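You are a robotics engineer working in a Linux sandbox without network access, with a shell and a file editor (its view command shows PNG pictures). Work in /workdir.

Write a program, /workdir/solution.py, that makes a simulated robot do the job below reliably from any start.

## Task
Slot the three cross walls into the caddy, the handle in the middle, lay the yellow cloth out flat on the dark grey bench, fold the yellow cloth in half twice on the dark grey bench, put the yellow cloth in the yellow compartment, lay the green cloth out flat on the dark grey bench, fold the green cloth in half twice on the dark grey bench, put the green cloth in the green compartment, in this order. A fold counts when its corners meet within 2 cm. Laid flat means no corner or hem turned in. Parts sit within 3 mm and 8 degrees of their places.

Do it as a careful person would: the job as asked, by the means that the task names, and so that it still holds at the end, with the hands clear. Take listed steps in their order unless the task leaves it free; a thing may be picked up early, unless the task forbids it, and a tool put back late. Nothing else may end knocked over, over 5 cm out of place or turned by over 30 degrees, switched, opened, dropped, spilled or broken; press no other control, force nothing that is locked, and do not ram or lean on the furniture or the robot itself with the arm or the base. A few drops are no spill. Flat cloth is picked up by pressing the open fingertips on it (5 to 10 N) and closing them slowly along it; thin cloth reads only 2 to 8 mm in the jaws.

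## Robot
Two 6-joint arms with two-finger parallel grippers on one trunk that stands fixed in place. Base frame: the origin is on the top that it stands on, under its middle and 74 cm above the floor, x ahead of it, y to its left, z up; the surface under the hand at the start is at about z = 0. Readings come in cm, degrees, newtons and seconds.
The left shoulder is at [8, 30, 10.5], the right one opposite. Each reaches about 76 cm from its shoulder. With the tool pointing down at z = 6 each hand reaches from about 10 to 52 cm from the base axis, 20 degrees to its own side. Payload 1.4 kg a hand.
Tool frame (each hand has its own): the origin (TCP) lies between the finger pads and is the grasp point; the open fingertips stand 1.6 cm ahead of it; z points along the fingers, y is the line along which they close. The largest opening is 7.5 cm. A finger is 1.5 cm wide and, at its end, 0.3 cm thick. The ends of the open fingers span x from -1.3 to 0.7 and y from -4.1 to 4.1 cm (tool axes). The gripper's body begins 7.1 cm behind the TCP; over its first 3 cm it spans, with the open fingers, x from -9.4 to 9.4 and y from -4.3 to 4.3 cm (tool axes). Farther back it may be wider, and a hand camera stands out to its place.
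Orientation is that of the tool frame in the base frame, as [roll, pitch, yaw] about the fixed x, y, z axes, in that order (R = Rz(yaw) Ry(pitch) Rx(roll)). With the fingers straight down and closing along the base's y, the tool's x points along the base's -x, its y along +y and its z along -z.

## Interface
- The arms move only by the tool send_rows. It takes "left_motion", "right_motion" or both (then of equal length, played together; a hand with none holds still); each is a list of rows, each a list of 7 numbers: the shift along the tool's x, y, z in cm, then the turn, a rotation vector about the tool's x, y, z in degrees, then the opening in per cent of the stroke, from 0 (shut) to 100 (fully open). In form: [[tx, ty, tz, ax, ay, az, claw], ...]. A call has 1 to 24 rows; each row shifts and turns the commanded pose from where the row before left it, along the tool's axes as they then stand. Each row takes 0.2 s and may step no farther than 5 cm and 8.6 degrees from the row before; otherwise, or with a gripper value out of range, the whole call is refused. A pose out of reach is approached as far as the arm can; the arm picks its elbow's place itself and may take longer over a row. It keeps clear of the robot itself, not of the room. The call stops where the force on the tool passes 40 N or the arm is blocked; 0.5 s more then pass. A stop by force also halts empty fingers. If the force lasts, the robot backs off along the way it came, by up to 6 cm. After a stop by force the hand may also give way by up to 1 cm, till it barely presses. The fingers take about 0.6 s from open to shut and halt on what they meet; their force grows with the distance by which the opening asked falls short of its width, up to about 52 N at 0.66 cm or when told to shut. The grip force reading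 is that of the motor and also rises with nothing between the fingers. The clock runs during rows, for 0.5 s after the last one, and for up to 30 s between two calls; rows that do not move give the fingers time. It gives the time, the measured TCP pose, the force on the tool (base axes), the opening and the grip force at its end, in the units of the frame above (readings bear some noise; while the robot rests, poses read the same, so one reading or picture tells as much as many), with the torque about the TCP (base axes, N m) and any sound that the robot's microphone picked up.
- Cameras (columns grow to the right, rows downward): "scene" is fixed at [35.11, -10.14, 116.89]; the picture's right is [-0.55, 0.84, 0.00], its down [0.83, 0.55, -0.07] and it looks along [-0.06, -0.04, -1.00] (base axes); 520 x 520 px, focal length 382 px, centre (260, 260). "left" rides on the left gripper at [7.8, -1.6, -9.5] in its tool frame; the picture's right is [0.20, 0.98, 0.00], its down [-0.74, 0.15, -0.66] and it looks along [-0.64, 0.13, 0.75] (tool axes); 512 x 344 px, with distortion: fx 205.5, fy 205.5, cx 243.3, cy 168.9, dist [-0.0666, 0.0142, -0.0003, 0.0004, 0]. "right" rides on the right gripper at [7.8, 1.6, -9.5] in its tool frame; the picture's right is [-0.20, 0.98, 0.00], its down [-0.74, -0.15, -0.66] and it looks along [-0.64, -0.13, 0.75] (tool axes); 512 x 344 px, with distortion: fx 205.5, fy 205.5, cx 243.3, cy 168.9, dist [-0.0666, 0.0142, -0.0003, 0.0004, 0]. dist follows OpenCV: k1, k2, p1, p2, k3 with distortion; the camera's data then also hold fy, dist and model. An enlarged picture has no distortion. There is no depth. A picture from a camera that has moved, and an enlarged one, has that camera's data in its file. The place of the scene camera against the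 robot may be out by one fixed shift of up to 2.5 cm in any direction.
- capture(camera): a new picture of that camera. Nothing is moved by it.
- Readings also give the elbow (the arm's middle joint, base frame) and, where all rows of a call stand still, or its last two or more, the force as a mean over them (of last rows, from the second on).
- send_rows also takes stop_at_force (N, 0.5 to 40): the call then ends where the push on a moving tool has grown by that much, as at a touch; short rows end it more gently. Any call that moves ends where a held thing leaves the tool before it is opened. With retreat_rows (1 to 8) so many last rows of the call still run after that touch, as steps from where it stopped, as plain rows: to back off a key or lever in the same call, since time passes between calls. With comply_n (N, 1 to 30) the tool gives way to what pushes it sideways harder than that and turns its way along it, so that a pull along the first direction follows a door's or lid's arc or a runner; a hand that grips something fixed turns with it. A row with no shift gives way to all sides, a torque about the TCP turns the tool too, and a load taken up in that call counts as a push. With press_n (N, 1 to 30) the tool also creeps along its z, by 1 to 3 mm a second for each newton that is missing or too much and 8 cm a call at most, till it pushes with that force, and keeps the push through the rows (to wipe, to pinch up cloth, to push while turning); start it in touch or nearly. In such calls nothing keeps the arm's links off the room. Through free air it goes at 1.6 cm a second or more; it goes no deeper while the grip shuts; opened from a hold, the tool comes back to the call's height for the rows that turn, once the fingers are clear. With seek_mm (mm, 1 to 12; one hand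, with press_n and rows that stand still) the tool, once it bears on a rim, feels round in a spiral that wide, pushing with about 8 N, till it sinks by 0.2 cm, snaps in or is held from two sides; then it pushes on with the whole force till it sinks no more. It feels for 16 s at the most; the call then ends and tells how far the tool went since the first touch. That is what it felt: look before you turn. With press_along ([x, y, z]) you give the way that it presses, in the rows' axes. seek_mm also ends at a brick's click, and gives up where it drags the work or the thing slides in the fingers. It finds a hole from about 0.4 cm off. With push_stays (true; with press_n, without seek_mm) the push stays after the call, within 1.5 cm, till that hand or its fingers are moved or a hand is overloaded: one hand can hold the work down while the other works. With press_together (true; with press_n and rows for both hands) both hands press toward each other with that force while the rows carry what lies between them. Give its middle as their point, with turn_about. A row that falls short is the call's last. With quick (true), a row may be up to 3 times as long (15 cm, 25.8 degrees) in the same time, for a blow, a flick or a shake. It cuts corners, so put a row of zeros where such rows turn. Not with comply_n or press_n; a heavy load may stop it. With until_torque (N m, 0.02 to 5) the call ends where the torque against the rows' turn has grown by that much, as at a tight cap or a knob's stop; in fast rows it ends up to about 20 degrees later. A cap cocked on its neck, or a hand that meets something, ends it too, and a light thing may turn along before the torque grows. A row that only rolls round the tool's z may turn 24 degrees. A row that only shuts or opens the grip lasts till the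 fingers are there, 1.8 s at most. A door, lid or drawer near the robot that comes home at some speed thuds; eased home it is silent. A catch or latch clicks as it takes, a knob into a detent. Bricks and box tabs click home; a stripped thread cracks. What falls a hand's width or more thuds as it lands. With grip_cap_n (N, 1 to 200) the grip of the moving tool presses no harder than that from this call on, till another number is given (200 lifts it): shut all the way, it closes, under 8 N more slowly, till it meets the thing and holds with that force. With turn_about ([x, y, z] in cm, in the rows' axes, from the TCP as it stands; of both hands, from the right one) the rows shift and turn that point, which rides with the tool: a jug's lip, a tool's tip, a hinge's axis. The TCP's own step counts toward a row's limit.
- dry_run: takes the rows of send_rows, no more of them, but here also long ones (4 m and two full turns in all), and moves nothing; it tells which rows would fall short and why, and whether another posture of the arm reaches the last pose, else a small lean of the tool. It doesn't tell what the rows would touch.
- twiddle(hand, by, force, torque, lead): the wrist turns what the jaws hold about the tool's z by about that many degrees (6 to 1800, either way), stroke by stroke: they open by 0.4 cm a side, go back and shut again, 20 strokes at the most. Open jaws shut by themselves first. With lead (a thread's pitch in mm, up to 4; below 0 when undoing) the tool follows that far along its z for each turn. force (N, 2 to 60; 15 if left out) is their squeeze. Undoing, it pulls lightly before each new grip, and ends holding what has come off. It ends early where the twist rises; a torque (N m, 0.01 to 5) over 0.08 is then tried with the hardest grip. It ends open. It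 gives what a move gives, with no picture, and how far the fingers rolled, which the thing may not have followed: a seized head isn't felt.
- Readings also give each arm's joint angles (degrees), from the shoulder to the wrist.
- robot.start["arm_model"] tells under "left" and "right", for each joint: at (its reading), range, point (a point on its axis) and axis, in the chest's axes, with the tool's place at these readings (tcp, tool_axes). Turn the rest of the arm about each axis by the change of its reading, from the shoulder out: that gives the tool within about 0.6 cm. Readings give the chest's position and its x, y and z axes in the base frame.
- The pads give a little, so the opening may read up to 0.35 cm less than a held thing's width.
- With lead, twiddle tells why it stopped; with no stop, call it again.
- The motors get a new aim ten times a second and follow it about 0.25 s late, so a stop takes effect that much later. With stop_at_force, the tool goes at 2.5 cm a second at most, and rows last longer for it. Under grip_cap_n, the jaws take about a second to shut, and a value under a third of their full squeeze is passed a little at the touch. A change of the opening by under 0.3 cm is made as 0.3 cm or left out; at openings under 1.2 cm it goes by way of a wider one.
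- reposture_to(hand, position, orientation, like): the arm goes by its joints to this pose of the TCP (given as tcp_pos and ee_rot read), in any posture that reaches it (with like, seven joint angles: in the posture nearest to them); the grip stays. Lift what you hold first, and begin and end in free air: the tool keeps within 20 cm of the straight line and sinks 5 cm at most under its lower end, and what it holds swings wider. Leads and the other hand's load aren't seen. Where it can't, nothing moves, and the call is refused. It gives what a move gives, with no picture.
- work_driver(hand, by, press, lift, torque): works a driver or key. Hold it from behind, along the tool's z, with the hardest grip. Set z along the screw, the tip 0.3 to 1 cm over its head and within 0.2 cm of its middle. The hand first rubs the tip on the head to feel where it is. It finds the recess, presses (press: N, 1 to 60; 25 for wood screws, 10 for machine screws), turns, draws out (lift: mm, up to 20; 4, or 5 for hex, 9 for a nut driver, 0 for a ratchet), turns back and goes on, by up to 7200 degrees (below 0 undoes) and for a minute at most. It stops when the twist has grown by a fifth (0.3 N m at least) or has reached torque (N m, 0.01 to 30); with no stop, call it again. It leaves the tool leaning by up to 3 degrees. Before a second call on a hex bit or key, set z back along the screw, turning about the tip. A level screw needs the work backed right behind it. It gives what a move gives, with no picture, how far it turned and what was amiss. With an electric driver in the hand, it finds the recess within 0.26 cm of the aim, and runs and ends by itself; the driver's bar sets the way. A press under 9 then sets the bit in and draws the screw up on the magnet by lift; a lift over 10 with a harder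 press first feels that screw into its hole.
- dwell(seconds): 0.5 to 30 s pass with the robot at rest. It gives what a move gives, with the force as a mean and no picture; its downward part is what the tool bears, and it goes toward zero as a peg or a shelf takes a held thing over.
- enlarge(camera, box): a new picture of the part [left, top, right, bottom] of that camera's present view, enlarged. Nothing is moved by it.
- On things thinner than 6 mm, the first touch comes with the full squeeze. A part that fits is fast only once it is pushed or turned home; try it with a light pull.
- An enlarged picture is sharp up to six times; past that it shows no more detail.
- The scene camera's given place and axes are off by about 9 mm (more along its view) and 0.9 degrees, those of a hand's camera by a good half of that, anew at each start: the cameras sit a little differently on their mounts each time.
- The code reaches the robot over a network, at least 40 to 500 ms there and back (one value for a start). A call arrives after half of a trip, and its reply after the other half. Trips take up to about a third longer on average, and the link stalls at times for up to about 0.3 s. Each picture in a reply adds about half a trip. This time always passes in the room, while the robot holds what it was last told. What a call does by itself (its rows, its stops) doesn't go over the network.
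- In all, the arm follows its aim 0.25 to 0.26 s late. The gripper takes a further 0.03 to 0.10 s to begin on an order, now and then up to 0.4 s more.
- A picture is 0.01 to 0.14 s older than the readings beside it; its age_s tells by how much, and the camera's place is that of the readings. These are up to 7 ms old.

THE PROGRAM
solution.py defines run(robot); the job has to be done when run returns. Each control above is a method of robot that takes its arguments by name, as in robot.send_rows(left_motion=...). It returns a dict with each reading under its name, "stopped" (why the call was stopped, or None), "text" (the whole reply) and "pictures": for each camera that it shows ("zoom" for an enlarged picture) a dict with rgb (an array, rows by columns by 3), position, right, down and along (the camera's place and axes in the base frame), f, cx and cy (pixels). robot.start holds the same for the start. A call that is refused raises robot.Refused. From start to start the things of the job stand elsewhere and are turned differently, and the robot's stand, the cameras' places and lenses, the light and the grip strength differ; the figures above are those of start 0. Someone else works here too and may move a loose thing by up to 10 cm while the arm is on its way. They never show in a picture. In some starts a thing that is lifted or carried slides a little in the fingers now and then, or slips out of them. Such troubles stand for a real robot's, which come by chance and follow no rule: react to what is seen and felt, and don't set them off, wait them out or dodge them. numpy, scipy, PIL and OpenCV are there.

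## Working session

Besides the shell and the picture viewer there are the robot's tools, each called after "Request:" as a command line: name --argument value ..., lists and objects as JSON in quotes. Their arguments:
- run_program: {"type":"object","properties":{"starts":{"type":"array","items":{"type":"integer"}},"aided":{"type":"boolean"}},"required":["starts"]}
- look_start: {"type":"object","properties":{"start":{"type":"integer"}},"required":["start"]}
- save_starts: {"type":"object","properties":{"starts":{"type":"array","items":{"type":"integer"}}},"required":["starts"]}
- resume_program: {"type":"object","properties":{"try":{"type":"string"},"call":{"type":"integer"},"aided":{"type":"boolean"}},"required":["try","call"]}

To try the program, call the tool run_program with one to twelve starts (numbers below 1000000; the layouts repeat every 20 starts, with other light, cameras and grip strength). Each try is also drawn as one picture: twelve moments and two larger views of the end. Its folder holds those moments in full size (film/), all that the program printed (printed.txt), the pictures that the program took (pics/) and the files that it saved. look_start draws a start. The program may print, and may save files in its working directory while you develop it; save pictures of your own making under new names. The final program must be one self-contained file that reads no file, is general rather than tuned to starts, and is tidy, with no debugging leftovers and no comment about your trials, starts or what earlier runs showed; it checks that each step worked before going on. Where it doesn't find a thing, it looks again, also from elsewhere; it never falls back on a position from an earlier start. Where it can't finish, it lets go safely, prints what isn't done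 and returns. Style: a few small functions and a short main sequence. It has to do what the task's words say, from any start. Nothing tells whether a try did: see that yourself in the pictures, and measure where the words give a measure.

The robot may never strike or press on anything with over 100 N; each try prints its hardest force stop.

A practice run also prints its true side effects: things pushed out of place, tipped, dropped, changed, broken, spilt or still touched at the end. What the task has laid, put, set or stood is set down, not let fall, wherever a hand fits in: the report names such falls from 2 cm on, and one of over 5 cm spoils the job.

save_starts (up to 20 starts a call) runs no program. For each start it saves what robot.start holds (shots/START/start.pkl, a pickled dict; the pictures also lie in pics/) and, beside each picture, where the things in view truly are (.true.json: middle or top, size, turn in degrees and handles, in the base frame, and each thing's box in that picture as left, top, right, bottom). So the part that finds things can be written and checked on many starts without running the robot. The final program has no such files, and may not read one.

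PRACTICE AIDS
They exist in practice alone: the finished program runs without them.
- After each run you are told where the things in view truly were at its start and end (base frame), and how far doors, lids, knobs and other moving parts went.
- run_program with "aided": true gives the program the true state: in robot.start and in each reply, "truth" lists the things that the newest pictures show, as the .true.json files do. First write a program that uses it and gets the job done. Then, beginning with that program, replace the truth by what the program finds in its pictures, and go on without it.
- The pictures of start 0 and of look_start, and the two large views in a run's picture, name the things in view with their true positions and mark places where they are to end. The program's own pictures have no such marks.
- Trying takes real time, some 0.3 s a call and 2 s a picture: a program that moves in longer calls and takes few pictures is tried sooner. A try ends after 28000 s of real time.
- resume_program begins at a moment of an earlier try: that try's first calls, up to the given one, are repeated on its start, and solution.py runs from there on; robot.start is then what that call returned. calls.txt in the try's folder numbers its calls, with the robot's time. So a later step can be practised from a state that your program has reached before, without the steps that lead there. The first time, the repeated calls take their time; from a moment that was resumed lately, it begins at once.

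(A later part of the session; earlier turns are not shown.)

```bash
cd /workdir; cat src/h_cloth.py
```

```text
# ---------------------------------------------------------------- seeing the cloths

SIDE, CELL = 28.2, .2
DIAGONALS = np.array([[1, 1, 0], [-1, 1, 0], [-1, -1, 0], [1, -1, 0.]])


class Patch(Placed):
    """A cloth's outline, with the rectangle round it. Its x lies as near to `toward` as it can, and across a strip."""

    def __init__(self, grid, mask, toward):
        points = self.points = grid[mask] * [1, 1, 0]
        self.area, self.depths = len(points) * CELL ** 2, CELL * ndimage.distance_transform_edt(mask)[mask]
        middle, size, angle = cv2.minAreaRect(np.float32(points[:, :2]))
        self.strip = max(size) > 1.5 * min(size)
        self.angle = toward + wrap(angle + 90 * (size[0] > size[1]) - toward, 180 if self.strip else 90)
        self.origin, self.axes = at(middle), turn(self.angle * UP)
        local = (points - self.origin) @ self.axes
        self.size = np.ptp(local, axis=0)[:2] + CELL
        reach = local @ DIAGONALS.T
        self.corners = np.array([points[r > r.max() - CELL].mean(0) for r in reach.T]) + CELL / 2 * DIAGONALS @ self.axes.T

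    @property
    def sides(self):
        return np.linalg.norm(self.corners - np.roll(self.corners, 1, 0), axis=1)

    @property
    def bow(self):
        """How far the cloth's middle lies off that of its corners, along x and y: away from a hem that is hollow."""
        return (self.points.mean(0) - self.corners.mean(0)) @ self.axes[:, :2]

    def filled(self, tip, radius):
        """The share of a disc round this point that the cloth covers: a quarter at a corner."""
        return (np.linalg.norm(self.points - tip, axis=1) < radius).sum() * CELL ** 2 / (np.pi * radius ** 2)

    def lies_flat(self, slack=1.):
        """Whether the outline lacks no more than `slack` of a side, and none of its corners is cut off."""
        return (self.area > (SIDE - .6 * slack) ** 2 and self.sides.min() > SIDE - slack
                and max(self.filled(corner, 2.5) for corner in self.corners) < .38)

    def neighbours(self):
        """The two neighbouring tips that look most like corners of the cloth, the left one first as seen from its middle."""
        hull, found = cv2.approxPolyDP(cv2.convexHull(np.float32(self.points[:, :2])), .8, True)[:, 0], []
        for left, right in itertools.permutations(map(at, hull), 2):
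            outward, span = unit(np.cross(left - right, UP)), dist(left, right)
            beyond = ((self.points - left) @ outward > 0).mean()
            blunt = sum(max(self.filled(tip, 5) - .26, 0) for tip in (left, right))
            found.append((blunt + beyond - .2 * outward[0] * self.area / SIDE ** 2 - min(span, SIDE) / 200
                          + max(13 - span, span - 30, 0), len(found), left, right))
        return min(found)[2:]


def cloth_patch(cell, view, colour, toward, least=40):
    """The largest patch of this colour on the bench, or None."""
    grid = ground_grid((-25, -102), (62, 2), CELL, .15)
    mask = view.sample(grid, tints(view)[colour]) > .5
    for body in (cell.caddy, cell.rest):
        mask &= ~within((grid - body.origin) @ body.axes, *(body.high.max(0)[:2] + 1.2)).astype(bool)
    labels, _ = ndimage.label(ndimage.binary_opening(mask, iterations=2))
    sizes = np.bincount(labels.ravel(), minlength=2)[1:]
    if sizes.max() * CELL ** 2 < least:
        return None
    return Patch(grid, ndimage.binary_fill_holes(labels == 1 + sizes.argmax()), toward)


def see_cloth(cell, colour, expected, toward=0.):
    """The cloth from above, with the arms out of the way of the place where it is expected."""
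    for _ in range(4):
        aside = expected[1] < -42
        cell.stand_aside(*((35, -5, 36) if aside else ()))
        view = cell.overhead(None if aside else expected + 24 * DIAGONALS)
        patch = cloth_patch(cell, view, colour, toward) or cloth_patch(cell, cell.overhead(), colour, toward)
        if patch is None:
            expected = at([30, -85 - expected[1]])
        elif (patch.origin[1] < -42) == aside and (aside or dist(patch.origin, expected) < 9):
            note(f'  see {colour} at {patch.origin[:2]} {patch.angle:.1f} size {patch.size} area {patch.area:.0f} bow {patch.bow} sides {patch.sides} fill {A(*[patch.filled(c, 2.5) for c in patch.corners])} {true_cloth(cell, colour, patch)}')  # dev
            keep_patch(view, patch)  # dev
            return patch
        else:
            expected = patch.origin
    raise Trouble(f'the {colour} cloth was not found')


def sight_hem(cell, view, colour, corner, outward, inward, inset, doubt=3.5, whole=True):
    """The point of the hem at `inset` from this corner, as a hand's picture shows it.
    It is taken as expected where it is hidden or, if it has to be seen `whole`, at the picture's edge."""
    expected = corner + inset * inward
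    grid = ground_grid(np.minimum(corner, expected) - doubt - 1, np.maximum(corner, expected) + doubt + 1, .1, .2)
    labels, _ = ndimage.label(ndimage.binary_opening(view.sample(grid, tints(view)[colour]) > .5))
    points = grid[labels == 1 + np.argmax(np.bincount(labels.ravel(), minlength=2)[1:])] * [1, 1, 0]
    if len(points) < 100:
        raise Lost(f'the {colour} cloth is not where it was')
    reach = points @ unit(outward - inward)
    tip = points[reach > reach.max() - .15].mean(0)
    band = points[abs((points - tip) @ inward - inset) < .5]
    found = tip + inset * inward + max((band - tip) @ outward, default=9) * outward
    ring = np.array([p + .5 * heading(a) for p in (tip, found) for a in range(0, 360, 45)])
    hidden = any((body.cast(view.origin, ring - view.origin)[0] < 1).any() for body in (cell.caddy, *cell.screens()))
    im = view.rgb.copy(); [cv2.circle(im, tuple(int(x) for x in view.pixels(p + .2 * UP)), 3, (255, 0, 255), 1) for p in (tip, found)]; keep_image(im, 's')  # dev
    note(f'   hem {(found - expected)[:2]} hidden {hidden} held {view.holds(view.pixels(ring)).all()}')  # dev
    if hidden or whole and not view.holds(view.pixels(ring)).all():
        return expected
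    if dist(tip, corner) > doubt:
        raise Lost(f'a corner of the {colour} cloth is not where it was')
    return found if dist(found, expected) < doubt + inset else expected


# ---------------------------------------------------------------- handling the cloths

PRESS, HELD, GENTLE = 8., .1, 3


def bear(arms, force):
    """Let the hands, which touch the bench, bear straight down with this force."""
    rows = {arm: [] for arm in arms}
    for arm in arms:
        for arm.push in np.linspace(arm.push, force, 5)[1:]:
            rows[arm] += arm.rows([(*arm.aim, arm.opening)])
    send(rows)


def pin(arm, pose, opening=0., force=6.):
    """Hold cloth down with the fingertips."""
    arm.move(*arm.route(*raised(pose, 2), 9, opening))
    arm.move(pose, step=.7)
    bear([arm], force)


def unpin(arm, *stops):
    bear([arm], 0)
    arm.move((at(arm.pose[0], 6),), *stops, step=2.5)


def press(spots, force=PRESS):
    """Bring open fingertips down on the bench at a pose for each arm, till both fingers of each hand bear."""
    drive({arm: [raised(pose, 1.5)] for arm, pose in spots.items()}, step=2)
    settle(*spots, within=.15, tries=2)
    drive({arm: [pose] for arm, pose in spots.items()}, step=.5)
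    for arm in spots: log(arm, 'touch')  # dev
    bear(spots, force)
    rolls, last = dict.fromkeys(spots, 1.2), dict.fromkeys(spots, 0.)
    for _ in range(6):
        plans = {}
        for arm in spots:
            (tip, axes), axis = arm.aim, unit(np.cross(UP, arm.aim[1][:, 1]))
            moment, lack = arm.read('moment') @ axis, force - arm.read('wrist_force')[2]
            log(arm, f'level {moment:.2f} push {arm.push:.1f}')  # dev
            roll = np.sign(moment) * (abs(moment) > .016 * arm.opening and rolls[arm] > .4)
            rolls[arm] /= 2 if roll * last[arm] < 0 else 1
            if roll or lack > 2.5:
                arm.push = min(arm.push + np.clip(lack / 3, 0, 1.5), force + 5)
                plans[arm], last[arm] = [(tip - .03 * UP, turn(roll * rolls[arm] * axis) @ axes)], roll or last[arm]
        if not plans:
            break
        drive(plans)


def pinch(spots, way, opening, force=PRESS, widths=(HELD, 2), stack=0.):
    """Gather cloth between pressed fingertips. Along `way` one finger sweeps while the other pins; with none, both sweep.
    Cloth that reads outside `widths` lacks a layer or has bunched, and is spread out again."""
    press(spots, force)
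    aims = {arm: arm.aim for arm in spots}

    def sweep(*stages, speed=.35, **how):
        for _ in range(3):
            try:
                return drive({arm: [(tip + (opening - max(width, 1)) / 2 * way,
                                     turn(np.degrees(stack / max(width, 2) - stack / opening) * np.cross(way, UP)) @ axes, width)
                                    for width in stages] for arm, (tip, axes) in aims.items()}, step=.5, grip=speed, **how)
            except Slipped:
                for arm in spots:
                    arm.opening = min(arm.opening, arm.width)
                bear(spots, force)
                stages = stages[-1:]

    sweep(*np.linspace(opening, 1.3, 4)[1:])
    sweep(0, speed=STROKE, grip_cap_n=GENTLE)
    sweep(0)
    for arm in spots: log(arm, 'pinched')  # dev
    held = {arm: (at(arm.pose[0], tip[2]), axes) for arm, (tip, axes) in spots.items()}
    taken = all(widths[0] <= arm.width <= widths[1] for arm in spots)
    bear(spots, 0)
    if not taken or min(arm.width for arm in spots) < HELD:
        tr('missed', spots)  # dev
        bear(spots, PRESS / 2)
        sweep(opening, speed=.7)
        bear(spots, 0)
        raise Lost('the fingers did not get all the layers')
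    return held


def take_hems(cell, colour, corners, way, inset, depth, **how):
    """Pinch up `depth` of the hem from which `way` leads into the cloth. Each arm has a corner and tool axes that face in from it."""
    inward, opening = {arm: unit(np.cross(axes[:, 1], UP)) for arm, (_, axes) in corners.items()}, depth + .7

    def over(arm, along, height):
        corner, axes = corners[arm]
        return arm.reaching(corner + along * inward[arm] + height * UP, arm.attitude(corner, axes))

    drive({arm: arm.route(*over(arm, inset - 5, 8), 10, opening) for arm in corners})
    drive({arm: [over(arm, inset - 1.3, 5.5)] for arm in corners})
    hems = {arm: sight_hem(cell, look(arm), colour, corner, -way, inward[arm], inset) for arm, (corner, _) in corners.items()}
    tr('before')  # dev
    held = pinch({arm: (hems[arm] + (depth - opening / 2) * way + (.05 + .6 * axes[:, 2] @ inward[arm]) * UP, axes)
                  for arm, (_, axes) in corners.items()}, way, opening, **how)
    tr('pinched', corners)  # dev
    return held


def haul(plans, **how):
    """Move hands that hold cloth; layers that settle in the fingers stop the robot, which then goes on."""
    for _ in range(4):
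        try:
            drive(plans, **how)
            plans = dict.fromkeys(plans, [])
        except Slipped:
            arm, stops = next(iter(plans.items()))
            nearest = int(np.argmin([np.linalg.norm(stop[0] - arm.aim[0]) for stop in stops]))
            plans = {arm: stops[nearest:] for arm, stops in plans.items()}
        if min(arm.width for arm in plans) < HELD:
            break
        if not any(plans.values()):
            return
    raise Slipped('the cloth is not in the fingers')


def along(spots, way, *steps):
    """Stops for each arm from its pose: so far along `way`, so high, and with the fingertips trailing by so many degrees."""
    return {arm: [(tip + ahead * way + height * UP, turn(tilt * np.cross(UP, way)) @ axes, *opening)
                  for ahead, height, tilt, *opening in steps] for arm, (tip, axes) in spots.items()}


def iron(hems, way):
    """Sweep a finger of each hand out to a pose on the hem, low enough to unroll it, and press it flat."""
    drive(along(hems, way, (-1.5, 1.5, -5), (.2, 1.5, -5)), step=.7)
    drive(along(hems, way, (.8, .6, -5), (.8, .3, -5)), step=.3)
    bear(hems, PRESS)
    send({arm: [arm.row(inverse(arm.base, *arm.command))] * 5 for arm in hems})
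    bear(hems, 0)
    drive(along(hems, way, (.8, 4.5, -5)), step=1.5)


def lay_hems(hems, way, depth, tilt=18):
    """Let go of hems that are held low, `depth` short of their poses, and smooth them out to there."""
    drive(along(hems, way, (1 - depth, 1.8, tilt, 3)), grip=.8)
    iron(hems, way)


def trail(patch, grip, path):
    """How far a cloth turns that is drawn along `path` by the point `grip`, given from its middle."""
    turned = 0.
    for step in np.diff(path, axis=0):
        turned += np.degrees(np.cross(turn(turned * UP) @ grip, step)[2] / (patch.size @ patch.size / 14 + grip @ grip))
    return turned


def drag(arm, path, by=0.):
    """Draw cloth along the path under shut fingertips, which turn by this angle on the way."""
    yaw = bearing(path.mean(0) - arm.base)
    poses = [arm.reaching(p, arm.attitude(p, tool(yaw + turned))) for p, turned in zip(path, np.linspace(-by / 2, by / 2, len(path)))]
    pin(arm, poses[0], force=4)
    arm.move(*poses[1:], step=1.8)
    unpin(arm)


def slide(cell, patch, goal, by):
    """Draw the cloth to the goal, by a point that leads and turns it by this angle on the way."""
    way, by, found = unit(goal - patch.origin), np.clip(by, -55, 55), []
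    inner = patch.points[patch.depths > min(3, .7 * patch.depths.max())]
    for grip in np.unique(inner.round(), axis=0) - patch.origin:
        path = np.linspace(patch.origin + grip, goal + turn(by * UP) @ grip, 10)
        if all(19 < dist(p, cell.right.base) < 58 for p in path):
            found.append((abs(trail(patch, grip, path) - by) - grip @ way + 20 * max(3 - grip @ way, 0), len(found), path))
    if not found:
        raise Trouble('the cloth is out of reach')
    note(f' slide {patch.origin} -> {goal} by {by:.0f} cost {min(found)[0]:.0f} path {min(found)[2][[0, -1], :2].ravel()}')  # dev
    drag(cell.right, min(found)[2], by)


def tug(cell, patch):
    """Draw the slack out of the cloth's shortest side, by its corner that is farther from the arm."""
    side = patch.sides.argmin()
    other, tip = sorted(patch.corners[[side - 1, side]], key=lambda corner: dist(corner, cell.right.base))
    outward = unit(tip - patch.origin)
    note(f' tug {tip}')  # dev
    drag(cell.right, tip - 4 * outward + np.outer([0, 1.6], unit(tip - other) + outward))


def swivel(cell, patch, goal, by):
    """Turn a cloth by this angle and bring it to the goal, under two pressed fingertips."""
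    arm, period = cell.right, 180 if patch.strip else 90
    yaw = patch.angle + period * round((bearing(patch.origin - arm.base) - by / 2 - patch.angle) / period)
    arm.move(*arm.route(patch.origin + 3 * UP, tool(yaw), 9, STROKE))
    press({arm: (patch.origin + .1 * UP, tool(yaw))})
    (start, axes), more = arm.aim, by * 1.04
    arm.move((at([(start[0] + goal[0]) / 2, min(start[1], goal[1])], start[2]), turn(.8 * more * UP) @ axes),
             (at(goal, start[2]), turn(more * UP) @ axes), step=1.2, spin=3)
    log(arm, f'swivelled {by:.0f}')  # dev
    unpin(arm)


def bring(cell, colour, patch, goal, angle, slack=2.):
    """Bring a folded cloth to the goal, with its outline's x at this angle; gives its outline there."""
    for _ in range(6):
        if dist(patch.origin, goal) < slack and abs(patch.angle - angle) < 4 * slack:
            break
        by = (angle - patch.angle) / (1 if abs(angle - patch.angle) < 110 else 2)
        swivel(cell, patch, goal, by)
        patch = see_cloth(cell, colour, goal, patch.angle + .8 * by)
    return patch


# ---------------------------------------------------------------- laying flat, folding and putting away


def spread(cell, colour, patch):
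    """Take the cloth by two neighbouring corners, draw it taut, lift it till it hangs and lay it down trailing."""
    arms, (left, right) = cell.arms, patch.neighbours()
    angle, place = bearing(np.cross(left - right, UP)), at([cell.right.base[0] + 37, cell.caddy.origin[1] - 29])
    note(f' spread {left} {right} angle {angle:.0f}'); DEV['F'] = (place, 0); keep_patch(DEV['view'], patch, [left, right])  # dev
    if abs(angle) > 15 or dist((left + right) / 2, place) > 5:
        by = np.clip(-angle, -100, 100)
        return swivel(cell, patch, place - turn(-angle * UP) @ ((left + right) / 2 - patch.origin), by)

    def line(x, span, lean):
        return {arm: (place + [x, arm.side * span / 2, 0], tool(-90 * arm.side, lean + 5 * arm.side)) for arm in arms}

    corners = {arm: (corner, tool(angle - 90 * arm.side, 30 + 5 * arm.side)) for arm, corner in zip(arms, (left, right))}
    held = take_hems(cell, colour, corners, -heading(angle), 2.2, 3.4 if patch.area > .55 * SIDE ** 2 else 5.2)
    haul(along(held, -X, (0, 4, 0)), step=1.4)
    for span in np.arange(min(dist(*[tip for tip, _ in held.values()]), SIDE - 4) - 1, SIDE - 1, 1.5):
        haul(along(line(-2, span, 30), -X, (0, 8, 0)), step=1.4)
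        taut = dist(*[arm.pose[0] for arm in arms])
        note(f'   span {span:.1f} taut {taut:.1f} w {[a.width for a in arms]}')  # dev
        if taut < span - 1:
            break
    haul(along(line(0, taut - .6, 30), -X, (-5, 20, 10), (-9, 30, 18)), step=2)
    tr('hung', arms); keep_image(cell.overhead().rgb, 'h')  # dev
    haul(along(line(3, taut - .6, 25), -X, (-3, 25.5, 18), (2, 23, 18), (13, 12, 15)), step=1.5)
    haul(along(line(-23.5, taut, 10), -X, (-5.3, 2.5, 12), (-3.3, 1.5, 12)), step=1.)
    lay_hems(line(-23.5, taut, 10), -X, 3.3, 12)
    drive(along(line(-23.5, taut + 6, 10), -X, (-10, 11, 0)), step=2.5)


def work_place(cell):
    """Where the cloths are folded: beside the caddy, in reach of both hands."""
    return at([cell.right.base[0] + 26.5, cell.caddy.origin[1] - 17.5 - SIDE / 2])


def lay_flat(cell, colour):
    """Bring the cloth, flat and square, to the work place. A hollow hem goes to the far side, to end on top of the fold."""
    goal, expected, toward, tugs = work_place(cell), at([25, -62]), 0., 0
    for attempt in range(18):
        patch = see_cloth(cell, colour, expected, toward)
        expected, toward, off = goal, 0., dist(patch.origin, goal)
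        by = 90 * (patch.bow[0] > 0) * np.sign(patch.bow[1]) - patch.angle
        try:
            if off > 11:
                if patch.origin[0] < goal[0] - 9 and patch.origin[1] < -36:
                    expected = at([goal[0], patch.origin[1] + 4])
                slide(cell, patch, expected, -patch.angle)
            elif patch.area > .8 * SIDE ** 2 and not patch.lies_flat(1.5) and tugs < 4:
                tugs += 1
                tug(cell, patch)
            elif not patch.lies_flat(2.3):
                tugs = 0
                spread(cell, colour, patch)
            elif off > 3 + attempt / 10 or abs(by) > 9 + attempt / 3:
                expected, toward, tugs = goal - 28 * Y, -by / 2, 0
                slide(cell, patch, expected, by / 2)
            else:
                return patch
        except (Lost, Stopped):
            note('RETRY lay_flat', repr(sys.exc_info()[1]))  # dev
            cell.let_go()
    raise Trouble(f'the {colour} cloth could not be laid flat')


def check_fold(patch, size):
    """The outline of a folded cloth, which is to have this size."""
    if (patch.size > np.add(size, 2.4)).any() or patch.area < .85 * np.prod(size):
        raise Lost('the fold is not even')
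    return patch


def fold_once(cell, colour, patch):
    """Pinch up the cloth's middle line at both ends, lift it till the halves hang together, and lay them down.
    Gives the strip, with its x toward the hems."""
    arms, way, opening = cell.arms, -patch.axes[:, 0], 5.
    inward = {arm: -arm.side * patch.axes[:, 1] for arm in arms}
    sides = dict(zip(arms, (patch.corners[[0, 1]], patch.corners[[3, 2]])))
    spots = {arm: (sides[arm].mean(0), tool(patch.angle - 90, lean)) for arm, lean in zip(arms, (20, 8))}

    def ends(arm, corners):
        view = look(arm)
        return [sight_hem(cell, view, colour, corner, end * way, inward[arm], .3) for corner, end in zip(corners, (-1, 1))]

    drive({arm: arm.route(*raised(spot, 9), 10, opening) for arm, spot in spots.items()})
    for arm in arms:
        spots[arm] = np.mean(ends(arm, sides[arm]), 0) + 1.7 * inward[arm] + .1 * UP, spots[arm][1]
    DEV['F'] = (patch.origin, patch.angle); tr('before')  # dev
    held = {arm: (tip - .3 * inward[arm], axes) for arm, (tip, axes) in pinch(spots, 0 * way, opening).items()}
    tr('pinched', arms[:1])  # dev
    hang = (SIDE - opening) / 2
    haul(along(held, way, (0, 4, 0), (0, 8, 4), (-3, hang + 1.5, 10), (-4, hang + 3, 12)), step=1.4)
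    haul(along(held, way, (-2, hang + .8, 12), (2.5, hang - .8, 16), (6.5, hang - 3, 20), (11.5, 3, 20), (13.5, .8, 20)), step=1.2)
    drive(along(held, way, (14.7, 1.2, 20, 3)), grip=.8)
    drive(along({arm: (tip - inward[arm], axes) for arm, (tip, axes) in held.items()}, way, (14.4, 7, 10), (6, 10, 5)), step=2)
    strip = see_cloth(cell, colour, patch.origin + 7 * way)
    tr('done')  # dev
    return check_fold(strip, (SIDE / 2, SIDE))


def take_end(cell, colour, strip, inset, depth):
    """Pinch up the strip's right end near its two corners, while the left hand pins the other end."""
    way, inward = -strip.axes[:, 1], -strip.axes[:, 0]
    pin(cell.left, (strip.corners[3] + 2.5 * inward - 2 * way + .1 * UP, tool(bearing(-way), 20)))
    try:
        return take_hems(cell, colour, {cell.right: (strip.corners[0], tool(bearing(inward), 5))}, way, inset, depth,
                         force=11, widths=(.26, .95), stack=.15)[cell.right]
    finally:
        unpin(cell.left)
        cell.stand_aside(right=None)


def fold_twice(cell, colour, patch):
    """Carry the strip's right end over and lay it on the left end, corners on corners."""
    arm, inset, depth = cell.right, 4., 4.3
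    for attempt in itertools.count():
        patch = bring(cell, colour, patch, work_place(cell), -180, 3)
        DEV['F'] = (patch.origin, patch.angle + 90)  # dev
        try:
            start, axes = take_end(cell, colour, patch, inset, depth)
            break
        except (Lost, Stopped):
            note('RETRY twice', repr(sys.exc_info()[1]))  # dev
            if attempt == 3:
                raise
            cell.let_go()
            patch = see_cloth(cell, colour, work_place(cell), -180)
    way, inward, corner = -patch.axes[:, 1], -patch.axes[:, 0], patch.corners[3]
    run = dist(start, corner + inset * inward) - 4.9
    rise = [(run * (1 - np.cos(np.pi * part)) / 2, .42 * run * np.sin(np.pi * part), 18 * part) for part in (.14, .28, .4, .5)]
    haul(along({arm: (start, axes)}, way, *rise), step=1.4)
    for doubt, *steps in ((6, (-11, 8.3, 18), (-8.1, 6.2, 18)), (2.5, (-6.4, 4, 18), (-4.7, 2.3, 18)), (1.5, (-depth, 1.5, 18))):
        with contextlib.suppress(Lost):
            shift = sight_hem(cell, look(arm), colour, corner, way, inward, .3, doubt, whole=False) - .3 * inward - corner
            corner = corner + (shift if arm.aim[0][2] > 4 else shift @ way * way)  # low down, the fold no longer rolls sideways
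        tr(f'sight{doubt}')  # dev
        hem = {arm: (corner + (inset + .15) * inward, axes)}
        haul(along(hem, way, *steps), step=1.2)
    tr('down', [arm])  # dev
    lay_hems(hem, way, depth)
    edge = {arm: (corner + 1.5 * inward, axes)}
    drive(along(edge, way, (-7, 4.5, 0), (-7, 1.5, 0)), step=1.5)
    iron(edge, way)
    tr('ironed', [arm])  # dev
    arm.move((corner - 10 * way + inward + 11 * UP,), step=2.5)
    packet = see_cloth(cell, colour, patch.origin + 7 * way, bearing(-way))
    tr('done')  # dev
    return check_fold(packet, (SIDE / 2, SIDE / 2))


def blade(yaw, lean):
    """Tool axes with the fingers leaning toward `yaw`, one above the other."""
    return tool(yaw, lean) @ turn(-90 * UP)


def scoop(cell, patch, depth):
    """Push the cloth, fold first, onto the left hand's lower finger, and grip all its layers."""
    left, right, wide, gap = *cell.arms, 3.2, 1.7
    way, fold, axes = patch.axes[:, 0], patch.corners[[0, 3]].mean(0), blade(patch.angle + 180, 55)

    def jaws(height, opening):
        return fold + gap * way + height * UP - (opening / 2 + .3) * axes[:, 1], axes, opening

    left.move(*left.route(*jaws(1.5, wide)[:2], 14, wide))
    settle(left, tries=2)
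    left.move(jaws(0, wide), step=.4)
    bear([left], 3); log(left, 'down'); tr('before')  # dev
    pin(right, (fold - 5 * way + .3 * UP, tool(patch.angle, 15)), STROKE, 5)
    right.move((right.aim[0] + (gap + depth) * way,), step=.5); log(right, 'pushed'); tr('under', [left])  # dev
    unpin(right, (fold - 12 * way + 12 * UP,))
    bear([left], 0)
    left.move(jaws(.3, 0), (), grip=1)
    log(left, 'gripped'); tr('pinched', [left])  # dev
    if left.width < HELD:
        raise Lost('the fingers did not get the cloth')


def draw_in(cell, middle, yaw):
    """Draw the held cloth over the side of the caddy into the compartment round `middle`."""
    arm, way, end = cell.left, heading(yaw + 90), 5.2
    path = [(middle + ahead * way + height * UP, blade(yaw - 90, lean))
            for ahead, height, lean in ((-19, 11, 40), (-12, 13, 30), (end - 7.5, 10, 30), (end - 3.5, 6.5, 30), (end, 2.6, 30))]
    haul({arm: [raised(arm.aim, 3), *path[:3]]}, step=1.4, spin=4)
    DEV['F'] = (middle, yaw + 90)  # dev
    haul({arm: path[3:]}, step=1.2, spin=4)
    tip, axes = arm.aim
    arm.move((tip - .5 * axes[:, 1], axes, 1.8), (tip - .5 * axes[:, 1] - 6 * axes[:, 2],), grip=.8, step=1)
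    arm.move((at(arm.aim[0], 13),), step=2)


def put_in(cell, colour, patch):
    """Turn the cloth's fold toward its compartment and put it in."""
    stage(cell, colour, 'in', p=patch)  # dev
    cell.find_caddy()
    middle, yaw = cell.caddy.point((1 if colour == 'yellow' else -1) * PITCH / 2, 0, 0), wrap(bearing(cell.caddy.axes[:, 0]), 180)
    place = at([cell.right.base[0] + 24, cell.caddy.origin[1] - 31])
    for attempt in range(3):
        patch = bring(cell, colour, patch, place, yaw + 90)
        DEV['F'] = (patch.origin, patch.angle)  # dev
        try:
            scoop(cell, patch, 3 + .7 * attempt)
            draw_in(cell, middle, yaw)
        except (Lost, Stopped):
            note('RETRY put_in', repr(sys.exc_info()[1]))  # dev
            cell.let_go()
        cell.stand_aside()
        keep_image(cell.overhead(cell.caddy.corners()).rgb, 'e'); tr('done')  # dev
        patch = cloth_patch(cell, cell.overhead(place + 26 * DIAGONALS), colour, yaw + 90, 8)
        if patch is None:
            return
        if patch.area < .2 * SIDE ** 2:
            break
    raise Trouble(f'the {colour} cloth did not go into its compartment')
```

Request:
resume_program --try "081_start166" --call 141 --aided true

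```text
start 166: the program ran to its end; ended at 291 s after 26 calls; force stops 0; side effects: none; picture: runs/082_start166/film.png
truly, at the start (base frame, cm): end wall middle [26.0, -22.8, 2.3], turned 165.0 degrees; handle wall middle [26.8, -19.7, 3.6], turned 165.0 degrees; end wall middle [27.6, -16.6, 2.3], turned 165.0 degrees; yellow cloth middle [35.5, -66.4, 0.0], its own corners [[47.2, -83.4, 0.1], [52.4, -55.7, 0.1], [24.5, -50.1, 0.1], [19.4, -77.7, 0.1]], 100% lying open; dark grey bench top [13.5, -29.0, 0.0], turned 90.0 degrees; yellow compartment top [35.4, 5.5, 0.5], turned 90.0 degrees; green cloth middle [9.3, -65.5, 0.1], its own corners [[21.0, -82.5, 0.1], [26.2, -54.8, 0.1], [-1.6, -49.2, 0.1], [-6.8, -76.8, 0.1]], 100% lying open; green compartment top [16.6, 5.5, 0.5], turned 90.0 degrees; wall rest middle [26.8, -19.7, 0.8], turned 75.0 degrees; cloth caddy middle [26.0, 5.5, 2.0], turned 90.0 degrees
truly, at the end (base frame, cm): end wall middle [44.7, 5.4, 2.3], turned -90.0 degrees; handle wall middle [25.9, 5.4, 3.6], turned -90.0 degrees; end wall middle [7.1, 5.4, 2.3], turned -90.0 degrees; yellow cloth middle [25.0, -27.0, 0.2], its own corners [[32.0, -41.6, 0.1], [32.7, -13.4, 0.2], [32.7, -14.3, 0.1], [27.9, -41.9, 0.1]], 54% lying open; dark grey bench top [13.5, -29.0, 0.0], turned 90.0 degrees; yellow compartment top [35.3, 5.4, 0.5], turned 90.0 degrees; green cloth middle [9.3, -65.5, 0.0], its own corners [[21.1, -82.5, 0.1], [26.1, -54.7, 0.1], [-1.6, -49.2, 0.1], [-6.8, -76.8, 0.1]], 100% lying open; green compartment top [16.5, 5.5, 0.5], turned 90.0 degrees; cloth caddy middle [25.9, 5.4, 2.0], turned 90.0 degrees; wall rest middle [-9.4, -40.1, 0.8], turned -121.0 degrees
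```

```bash
cd /workdir; cat src/a_head.py src/b_arm.py src/i_main.py src/z_dev.py
```

```text
"""Slot the cross walls into the caddy, then fold both cloths twice and put each in its compartment.

Lengths are in cm and angles in degrees, in the robot's base frame.
"""
import contextlib
import copy
import itertools

import cv2
import numpy as np
from scipy import ndimage, optimize
from scipy.spatial.transform import Rotation

X, Y, UP = np.eye(3)


class Trouble(Exception):
    """A step that cannot be done or did not work."""


class Stopped(Trouble):
    """A move that the robot cut short."""


class Lost(Trouble):
    """A thing that is not where it was thought to be."""


class Slipped(Stopped):
    """A held thing left the fingers."""


def unit(v):
    return np.asarray(v, float) / max(np.linalg.norm(v), 1e-9)


def heading(deg):
    return np.array([np.cos(np.radians(deg)), np.sin(np.radians(deg)), 0.])


def bearing(v):
    return np.degrees(np.arctan2(v[1], v[0]))


def wrap(deg, period=360):
    return (deg + period / 2) % period - period / 2


def at(p, z=0.):
    return np.array([p[0], p[1], z], float)


def dist(p, q):
    return float(np.hypot(p[0] - q[0], p[1] - q[1]))


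def turn(vector):
    return Rotation.from_rotvec(vector, degrees=True).as_matrix()


def turn_of(matrix):
    return Rotation.from_matrix(matrix).as_rotvec(degrees=True)


def tool(yaw, lean=0.):
    """Tool axes with the fingers leaning by `lean` toward `yaw`, the camera behind them."""
    c, s = np.cos(np.radians(lean)), np.sin(np.radians(lean))
    ahead = heading(yaw)
    return np.column_stack([-c * ahead - s * UP, np.cross(UP, ahead), s * ahead - c * UP])


ORIGIN = np.zeros(3), np.eye(3)


def carried(pose, start, end):
    """Where a pose (point, axes) gets to when it rides along from pose `start` to pose `end`."""
    twist = end[1] @ start[1].T
    return end[0] + twist @ (pose[0] - start[0]), twist @ pose[1]


def raised(pose, by):
    return pose[0] + by * UP, pose[1]


class Placed:
    """Something with an `origin` and `axes`."""

    @property
    def pose(self):
        return self.origin, self.axes

    def placed(self, origin, axes):
        other = copy.copy(self)
        other.origin, other.axes = np.array(origin, float), axes
        return other

    def carried(self, start, end):
        return self.placed(*carried(self.pose, start, end))


# ---------------------------------------------------------------- arms

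LINKS = np.array([26.4, 25.22, 7.4])
SHOULDER, HAND, HAND_OFFSET, TIP, STROKE, ELBOW_BEND = 2., 16.63, 4.4, 1.6, 7.5, 13.77
JOINT_LOW = np.array([-145, -88, ELBOW_BEND, -88, -88, -118])
JOINT_HIGH = np.array([145, 118, 175, 88, 88, 118])
GIVE = np.array([.41, .41, .41, 3.3, 3.3, 3.3])  # degrees that a joint yields to 1 N cm per degree
SAG = np.array([[0, 0, 0], [.13, .08, .03], [0, .06, .02], [0, 0, .25], [0, 0, 0], [0, 0, 0]])


def link_angles(q):
    return np.radians([q[1], q[1] + q[2] - ELBOW_BEND, q[1] + q[2] + q[3]])


def forward(base, q):
    """The fingertip point and tool axes at these joint angles."""
    angles = link_angles(q)
    wrist = base + (SHOULDER + LINKS @ np.sin(angles)) * heading(q[0]) + LINKS @ np.cos(angles) * UP
    axes = turn(q[0] * UP) @ Rotation.from_euler('YXZ', [q[1] + q[2] + q[3], -q[4], q[5]], degrees=True).as_matrix()
    return wrist + axes @ [HAND_OFFSET, 0, HAND + TIP], axes


def inverse(base, tip, axes):
    """The joint angles for a pose; a point too far away gives a straight elbow."""
    upper, fore, link = LINKS
    z, wrist = axes[:, 2], tip - axes @ [HAND_OFFSET, 0, HAND + TIP] - base
    out = unit(at(wrist))
    pitch = np.arctan2(z @ out, z[2]) % (2 * np.pi)
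    a, b = wrist @ out - SHOULDER - link * np.sin(pitch), wrist[2] - link * np.cos(pitch)
    elbow = np.arccos(np.clip((a * a + b * b - upper ** 2 - fore ** 2) / (2 * upper * fore), -1, 1))
    shoulder = np.arctan2(a, b) - np.arctan2(fore * np.sin(elbow), upper + fore * np.cos(elbow))
    x = np.cos(pitch) * out - np.sin(pitch) * UP
    q = np.degrees([np.arctan2(out[1], out[0]), shoulder, elbow, pitch - shoulder - elbow,
                    np.arcsin(z[1] * out[0] - z[0] * out[1]), np.arctan2(-axes[:, 1] @ x, axes[:, 0] @ x)])
    return q + [0, 0, ELBOW_BEND, -ELBOW_BEND, 0, 0]


def trailing(q, side):
    """How far each joint stays behind its command: by its load, and by its friction in the way it turns."""
    reach = LINKS @ np.sin(link_angles(q))
    return (np.array([.12 * side, -.13 - .006 * reach, -.04, 0, .007 * q[4], .14 * side]),
            np.array([.33, .1 + .029 * reach, .92, .95, .95, .82]))


class Arm:
    """One arm. A pose is (fingertip point, tool axes) as it truly is, once `error` has been measured."""

    def __init__(self, robot, name):
        self.robot, self.name, self.reply = robot, name, robot.start
        self.side = 1 if name == 'left' else -1
        self.base = np.array([6., 30. * self.side, 10.5])
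        self.error = np.zeros(15)  # joint offsets, shift of the base, shift and turn of the camera
        self.opening, self.push = self.width, 0.  # push: the force with which it is to bear down
        self.eye = View(robot.start['pictures'][name]).carried(self.reading, ORIGIN)
        self.anchor()

    def read(self, what):
        return np.array(self.reply[f'{self.name}_{what}'])

    @property
    def width(self):
        return float(self.read('gripper_width'))

    @property
    def reading(self):
        axes = Rotation.from_euler('xyz', self.read('ee_rot'), degrees=True).as_matrix()
        return self.read('tcp_pos') + TIP * axes[:, 2], axes

    @property
    def pose(self):
        return self.true(self.reading)

    def true(self, reading):
        q = inverse(self.base, *reading)
        return forward(self.base + self.error[6:9], q + self.error[:6] + SAG @ np.sin(link_angles(q)))

    def joints(self, tip, axes):
        """What the joints read at a true pose."""
        q = inverse(self.base + self.error[6:9], tip, axes)
        return q - self.error[:6] - SAG @ np.sin(link_angles(q))

    def margin(self, tip, axes):
        """Degrees left to the nearest joint limit."""
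        q = self.joints(tip, axes)
        return min((q - JOINT_LOW).min(), (JOINT_HIGH - q).min(), q[2] - ELBOW_BEND - 10)

    def anchor(self):
        """Make the commanded pose a known one: the present pose."""
        tip, axes = self.command = self.reading
        self.aim, self.lead, self.push = self.pose, np.zeros(6), 0.
        try:
            self.reply = self.robot.reposture_to(
                hand=self.name, position=(tip - TIP * axes[:, 2]).tolist(),
                orientation=Rotation.from_matrix(axes).as_euler('xyz', degrees=True).tolist())
        except self.robot.Refused:
            pass

    def attitude(self, tip, axes):
        """The tool's lean outward, lean sideways and roll, as seen from the arm's base."""
        local = turn([0, -180, 0]) @ turn(-bearing(tip - self.base) * UP) @ axes
        return Rotation.from_matrix(local).as_euler('YXZ', degrees=True) * [-1, 1, 1]

    def reaching(self, tip, attitude):
        """The pose with this attitude, leant farther out and rolled back where the joints need it."""
        out, side, roll = attitude
        while out < 80:
            axes = turn(bearing(tip - self.base) * UP) @ Rotation.from_euler(
                'YXZ', [180 - out, side, roll], degrees=True).as_matrix()
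            q = self.joints(tip, axes)
            if abs(q[5]) > JOINT_HIGH[5] - 2 and abs(roll) > 1:
                roll -= np.sign(roll)
            elif q[3] > JOINT_HIGH[3] - 2 or q[2] < ELBOW_BEND + 12:
                out += .5
            elif self.margin(tip, axes) > 1.9:
                return tip, axes
            else:
                break
        raise Trouble(f'the {self.name} hand cannot reach {tip.round(1)}')

    def between(self, start, end, count):
        """Poses and openings along the straight line between two stops."""
        a, b = self.attitude(*start[:2]), self.attitude(*end[:2])
        return [(*self.reaching(start[0] + t * (end[0] - start[0]), a + t * (b - a)), start[2] + t * (end[2] - start[2]))
                for t in np.arange(1, count + 1) / count]

    def row(self, q):
        """The row that takes the commanded pose to these joint readings."""
        (p, a), (r, b) = self.command, forward(self.base, np.clip(q, JOINT_LOW + .5, JOINT_HIGH - .5))
        self.command = r, b
        shift = a.T @ (r - TIP * b[:, 2] - p + TIP * a[:, 2])
        return [*shift.round(5).tolist(), *turn_of(a.T @ b).round(5).tolist(), float(np.clip(100 * self.opening / STROKE, 0, 100))]

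    def rows(self, poses):
        """Rows through the poses; each joint is led by its dead band in the way it turns."""
        rows, last = [], self.joints(*self.aim)
        for tip, axes, self.opening in poses:
            q = self.joints(tip, axes)
            load, band = trailing(q, self.side)
            self.lead = self.lead + np.clip(np.clip(self.lead + 8 * (q - last), -band, band) - self.lead, -1, 1)
            rise = np.array([forward(self.base, q + step)[0][2] - forward(self.base, q - step)[0][2] for step in np.eye(6) / 2])
            rows.append(self.row(q + load + self.lead - self.push * GIVE * rise))
            last, self.aim = q, (tip, axes)
        return rows

    def move(self, *stops, **how):
        drive({self: stops}, **how)

    def route(self, tip, axes, height, opening=None):
        """Stops that lead up to `height`, round the arm's base and down to the pose."""
        start = self.aim[0]
        ends = np.array([[dist(p, self.base), bearing(p - self.base), *self.attitude(p, a)]
                         for p, a in (self.aim, (tip, axes))])
        stops = [(at(start, max(start[2], height)),)]
        for t in np.linspace(0, 1, max(4, int(np.ptp(ends[:, 1]) / 20)))[1:]:
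            radius, angle, *attitude = ends[0] + t * (ends[1] - ends[0])
            z = max(height, start[2] + t * (tip[2] - start[2]))
            stops.append((*self.reaching(at(self.base + radius * heading(angle), z), attitude), opening))
        return stops + [(tip, axes)]


def send(rows, grip_cap_n=200, **options):
    """Play rows for one arm or both; a stop leaves the commanded pose unknown, so it is set anew."""
    arms = list(rows)
    for i in range(0, len(rows[arms[0]]), 24):
        reply = arms[0].robot.send_rows(**{a.name + '_motion': rows[a][i:i + 24] for a in arms}, grip_cap_n=grip_cap_n, **options)
        for arm in arms:
            arm.reply = reply
        if reply['stopped'] or 'out of reach' in reply['text']:
            arrived = not reply['stopped'] and all(len(rows[a]) <= i + 24 and np.linalg.norm(a.pose[0] - a.aim[0]) < 1.5 for a in arms)
            for arm in arms:
                arm.opening = rows[arm][-1 if arrived else i][6] * STROKE / 100
                arm.anchor()
            if arrived:
                return
            why = str(reply['stopped'] or 'a pose was out of reach')
            raise (Slipped if 'left the tool' in why else Stopped)(why)


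def drive(plans, step=3.4, spin=6., grip=2.5, **options):
    """Move arms together through stops (tip, axes, opening); None keeps what was before."""
    paths = {arm: [(*arm.aim, arm.opening)] for arm in plans}
    for stops in itertools.zip_longest(*plans.values(), fillvalue=()):
        ends = {arm: tuple(old if new is None else new for old, new in zip(paths[arm][-1], (*stop, None, None, None)))
                for arm, stop in zip(plans, stops)}
        count = 1
        while True:
            legs = {arm: arm.between(paths[arm][-1], ends[arm], count) for arm in plans}
            need = max(max(np.linalg.norm(b[0] - a[0]) / step, np.linalg.norm(turn_of(a[1].T @ b[1])) / spin,
                           abs(b[2] - a[2]) / grip)
                       for arm in plans for a, b in zip(paths[arm][-1:] + legs[arm], legs[arm]))
            if need <= 1.001 or count > 150:
                break
            count = int(np.ceil(count * need - .001))
        for arm in plans:
            paths[arm] += legs[arm]
    send({arm: arm.rows(paths[arm][1:]) for arm in plans}, **options)


def settle(*arms, within=.15, tries=3):
    """Work the arms, in free air, up to the poses they were aimed at."""
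    for _ in range(tries):
        rows = {}
        for arm in arms:
            off, twist = arm.aim[0] - arm.pose[0], turn_of(arm.aim[1] @ arm.pose[1].T)
            if np.linalg.norm(off) < within and np.linalg.norm(twist) < 4 * within:
                continue
            goal, now, start = arm.joints(*arm.aim), arm.joints(*arm.pose), inverse(arm.base, *arm.command)
            load, band = trailing(goal, arm.side)
            lag, way = start - now - load, np.sign(goal - now)
            arm.lead = np.where(abs(goal - now) > .12, way * np.clip(way * lag, band, 2.2 * band), .5 * lag)
            rows[arm] = [arm.row(start + t * (goal + load + arm.lead - start)) for t in (.5, 1, 1)]
        if not rows:
            return
        send(rows)


# ---------------------------------------------------------------- the job


def fold_cloth(cell, colour):
    """Lay a cloth flat and fold it twice; after a fold that failed it is laid flat anew. Gives its outline."""
    for _ in range(3):
        try:
            stage(cell, colour, 'flat')  # dev
            patch = lay_flat(cell, colour)
            stage(cell, colour, 'once', p=patch)  # dev
            strip = fold_once(cell, colour, patch)
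            stage(cell, colour, 'twice', p=strip)  # dev
            return fold_twice(cell, colour, strip)
        except (Lost, Stopped):
            note('RETRY fold', repr(sys.exc_info()[1]))  # dev
            cell.let_go()
    raise Trouble(f'the {colour} cloth could not be folded')


def stow_cloth(cell, colour):
    put_in(cell, colour, fold_cloth(cell, colour))


STEPS = [('measure the arms and cameras', survey),
         ('find the walls', Cell.find_rest),
         ('slot the handle wall', slot_wall, 0),
         ('slot the far end wall', slot_wall, 1),
         ('slot the near end wall', slot_wall, -1),
         ('move the wall rest aside', park_rest),
         ('fold and put away the yellow cloth', stow_cloth, 'yellow'),
         ('fold and put away the green cloth', stow_cloth, 'green'),
         ('put the wall rest back', return_rest),
         ('draw the hands clear', Cell.stand_aside)]


def run(robot):
    cell = Cell(robot)
    DEV['cell'] = cell  # dev
    for done, (_, step, *what) in enumerate(STEPS):
        try:
            step(cell, *what)
        except Exception as trouble:
            note('TROUBLE', traceback.format_exc())  # dev
            print(f'Gave up: {trouble}. Not done:', ', '.join(name for name, *_ in STEPS[done:]))
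            cell.let_go()
            return
    mark(cell, 'end')  # dev
    print('All done.')
import sys, time, pickle, builtins, traceback
np.set_printoptions(precision=2, suppress=True, linewidth=200)
T0=time.time(); DEV={'n':0,'truth':{},'t':0,'calls':0}
def note(*a): builtins.print(*a,file=open('log.txt','a'))
def A(*v): return np.array(v,float)
class Spy:
    def __init__(s,robot): s.r=robot; s.start=robot.start; s.Refused=robot.Refused; s.see(robot.start)
    def see(s,r):
        if r.get('truth') is not None and r.get('pictures'):
            DEV['truth']=r['truth']
            for t in r['truth']:
                if t['name'] in ('cloth caddy','wall rest'):
                    now=np.r_[t['centre'][:2],t['yaw']]; old=DEV.setdefault(t['name'],now)
                    if dist(now,old)>.45 or abs(wrap(now[2]-old[2]))>1.5: note('   SHIFT',t['name'],old,now,'call',DEV['calls']); DEV[t['name']]=now
        DEV['t']=r.get('t',DEV['t'])
    def __getattr__(s,k):
        def f(**kw):
            DEV['calls']+=1
            r=getattr(s.r,k)(**kw); s.see(r)
            if r.get('stopped'): note('   STOP',DEV['calls'],str(r['stopped'])[:150])
            if 'out of reach' in r.get('text',''): note('   TEXT',DEV['calls'],[l[:500] for l in r['text'].split('\n') if 'reach' in l])
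            return r
        return f
def log(a,what=''):
    p,R=a.pose
    note(f"  {what} {a.name[0]} t={DEV['t']} c={DEV['calls']} real={time.time()-T0:.0f} tip={p} d={p-a.aim[0]} dR={turn_of(R@a.aim[1].T).round(1)} F={a.read('wrist_force')} w={a.width}")
def things(name): return [t for t in DEV['truth'] if t['name']==name]
def true_wall(cell,goal):
    W=things('end wall')+things('handle wall'); C=things('cloth caddy')
    if not W or not C: return None
    w=min(W,key=lambda t:dist(t['centre'],goal.origin)); c=C[0]; R=turn(wrap(c['yaw']-90,180)*UP)
    d=(A(*w['centre'])-at(c['centre']))@R; d[0]=wrap(d[0],PITCH); d[2]-=.5+w['size'][2]/2
    return f"{d} yaw {wrap(w['yaw']-c['yaw'],180):.0f} tilt {w['tilt']} z {w['foot_top_z']} caddy {c['centre'][:2]} {c['yaw']}"
def keep_image(im,tag=''):
    DEV['n']+=1; cv2.imwrite(f"k{DEV['n']:03d}_{DEV['calls']}{tag}.jpg",np.ascontiguousarray(im[...,::-1]))
def keep(v,bodies,others=()):
    im=v.rgb.copy()
    for b in bodies:
        for u in outline(v,b,list(others),.4)[1]:
            x,y=u.round().astype(int); im[y,x]=(255,0,255)
    keep_image(im)
def safe(f,*a,**k):
    try: return f(*a,**k)
    except Trouble as e: note('   TROUBLE',e)
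def true_cloth(cell,colour,patch=None):
    T=things(colour+' cloth'); C=things('cloth caddy') or [DEV.get('cad')]
    if not T: return 'unseen'
    c=DEV['cad']=C[0]; t=T[0]
    P=np.array([carried((A(*p),np.eye(3)),(at(c['centre']),turn(wrap(c['yaw']-90,180)*UP)),cell.caddy.pose)[0] for p in t['own_corners']])
    D=sorted(np.linalg.norm(a-b) for a,b in itertools.combinations(P,2))
    s=f"TRUE open {t['lies_open']} top {t['top_z']} d {A(*D).round(1)} corners {' '.join(str(p.round(1)) for p in P)}"
    if patch is not None and D[0]>20: s+=f" err {A(*[min(dist(p,q) for p in P) for q in patch.corners]).round(1)}"
    return s
PAR={}
def keep_patch(v,patch,marks=None):
    DEV['view']=v; g=ground_grid(patch.origin-22,patch.origin+22,.11)[::-1,::-1]; im=v.sample(g)
    if marks is None and patch.size.max()<18: cv2.imwrite(f"p{DEV['n']+1:03d}.png",v.sample(patch.origin+ground_grid((-10,-10),(10,10),.07,.5)@patch.axes.T)[...,::-1])
    for c in patch.corners if marks is None else marks: cv2.circle(im,tuple(int(x) for x in ((g[0,0]-c)[1::-1]/.11)),3,(255,0,255),1)
    keep_image(im,'c' if marks is None else 'n')
class _P(pickle.Pickler):
    def persistent_id(s,o):
        if isinstance(o,type) and globals().get(o.__name__) is o: return o.__name__
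        if isinstance(o,Spy): return 'ROBOT'
def _new(c): return c.__new__(c)
class _P2(_P):
    def reducer_override(s,o):
        if not isinstance(o,type) and globals().get(type(o).__name__) is type(o): return (object.__new__,(type(o),),o.__dict__)
        return NotImplemented
def mark(cell,name,**extra):
    note(f"## {name} call {DEV['calls']+DEV.get('base',0)} t={DEV['t']}")
    with open(f'cp_{name}.pkl','wb') as f: _P2(f).dump((cell,extra,DEV['calls']+DEV.get('base',0),DEV.get('cad')))
def restore(robot,run,name):
    spy=Spy(robot)
    class U(pickle.Unpickler):
        def persistent_load(s,k): return spy if k=='ROBOT' else globals()[k]
    import glob
    cell,extra,DEV['base'],DEV['cad']=U(open(f'/workdir/runs/{run}/cp_{name}.pkl','rb')).load()
    for a in cell.arms: a.__dict__.setdefault('push',0.)
    DEV["cell"]=cell; return cell,extra
def true_corners(cell,colour):
    T=things(colour+' cloth'); C=things('cloth caddy') or [DEV.get('cad')]
    if not T: return None
    c=DEV['cad']=C[0]
    return np.array([carried((A(*p),np.eye(3)),(at(c['centre']),turn(wrap(c['yaw']-90,180)*UP)),cell.caddy.pose)[0] for p in T[0]['own_corners']])
def zoom(arm,tag):
    p=arm.pose[0]; keep_image(look(arm,np.array([p+A(x,y,z) for x in (-7,7) for y in (-4,4) for z in (-3,3)])).rgb,tag)
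def tr(tag,arms=(),close=False):
    import json
    frame=DEV['F']
    cell=DEV['cell']; colour=DEV['colour']
    for a in arms:
        if close and len(arms)>1: zoom(a,tag[:2]+a.name[0])
        else: keep_image(look(a).rgb,tag[:2]+a.name[0])
    if not things(colour+' cloth') or (not arms and tag in ('ironed',)): cell.overhead()
    P=true_corners(cell,colour)
    if P is None: return note('  ',tag,'unseen')
    T=turn(frame[1]*UP); P=(P-at(frame[0]))@T
    D=sorted(np.linalg.norm(a-b) for a,b in itertools.combinations(P,2))
    note(f"   {tag:8s} w {A(*[a.width for a in cell.arms])} d {A(*D).round(1)} P {' '.join(str(p.round(1)) for p in P)}")
    d=dict(tag=tag,stage=DEV.get('stage'),colour=colour,par=dict(PAR),n=DEV['n'],P=P,tips=[(a.pose[0]-at(frame[0]))@T for a in cell.arms],w=[a.width for a in cell.arms],top=things(colour+' cloth')[0]['top_z'])
    open('rec.jsonl','a').write(json.dumps(d,default=lambda o:np.round(o,2).tolist())+'\n')
def resume(robot,runs):
    import glob,re
    t=robot.start['t']; c=[]
    for r in runs:
        for f in glob.glob(f'/workdir/runs/{r}_start*/log.txt'):
            for m in re.finditer(r'^## (\S+) call (\d+) t=(\S+)',open(f).read(),re.M): c.append((abs(float(m[3])-t),f.split('/')[-2],m[1]))
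    _,run,name=min(c); note('resumed',run,name,t,_)
    cell,extra=restore(robot,run,name); DEV['colour']='green' if 'green' in name else 'yellow'
    return cell,extra,run,name
CHOICES={}
def stage(cell,colour,name,**extra):
    DEV['colour'],DEV['stage'],DEV['cap']=colour,name,200; PAR.clear()
    PAR.update({k:v[DEV['rng'].integers(len(v))] for k,v in CHOICES.get(name,{}).items()}); note('PAR',name,PAR)
    mark(cell,colour+'_'+name,**extra)
main=run
def run(robot):
    DEV['rng']=np.random.default_rng(int(robot.start['pictures']['scene']['rgb'].astype(int).sum()))
    main(Spy(robot))
```

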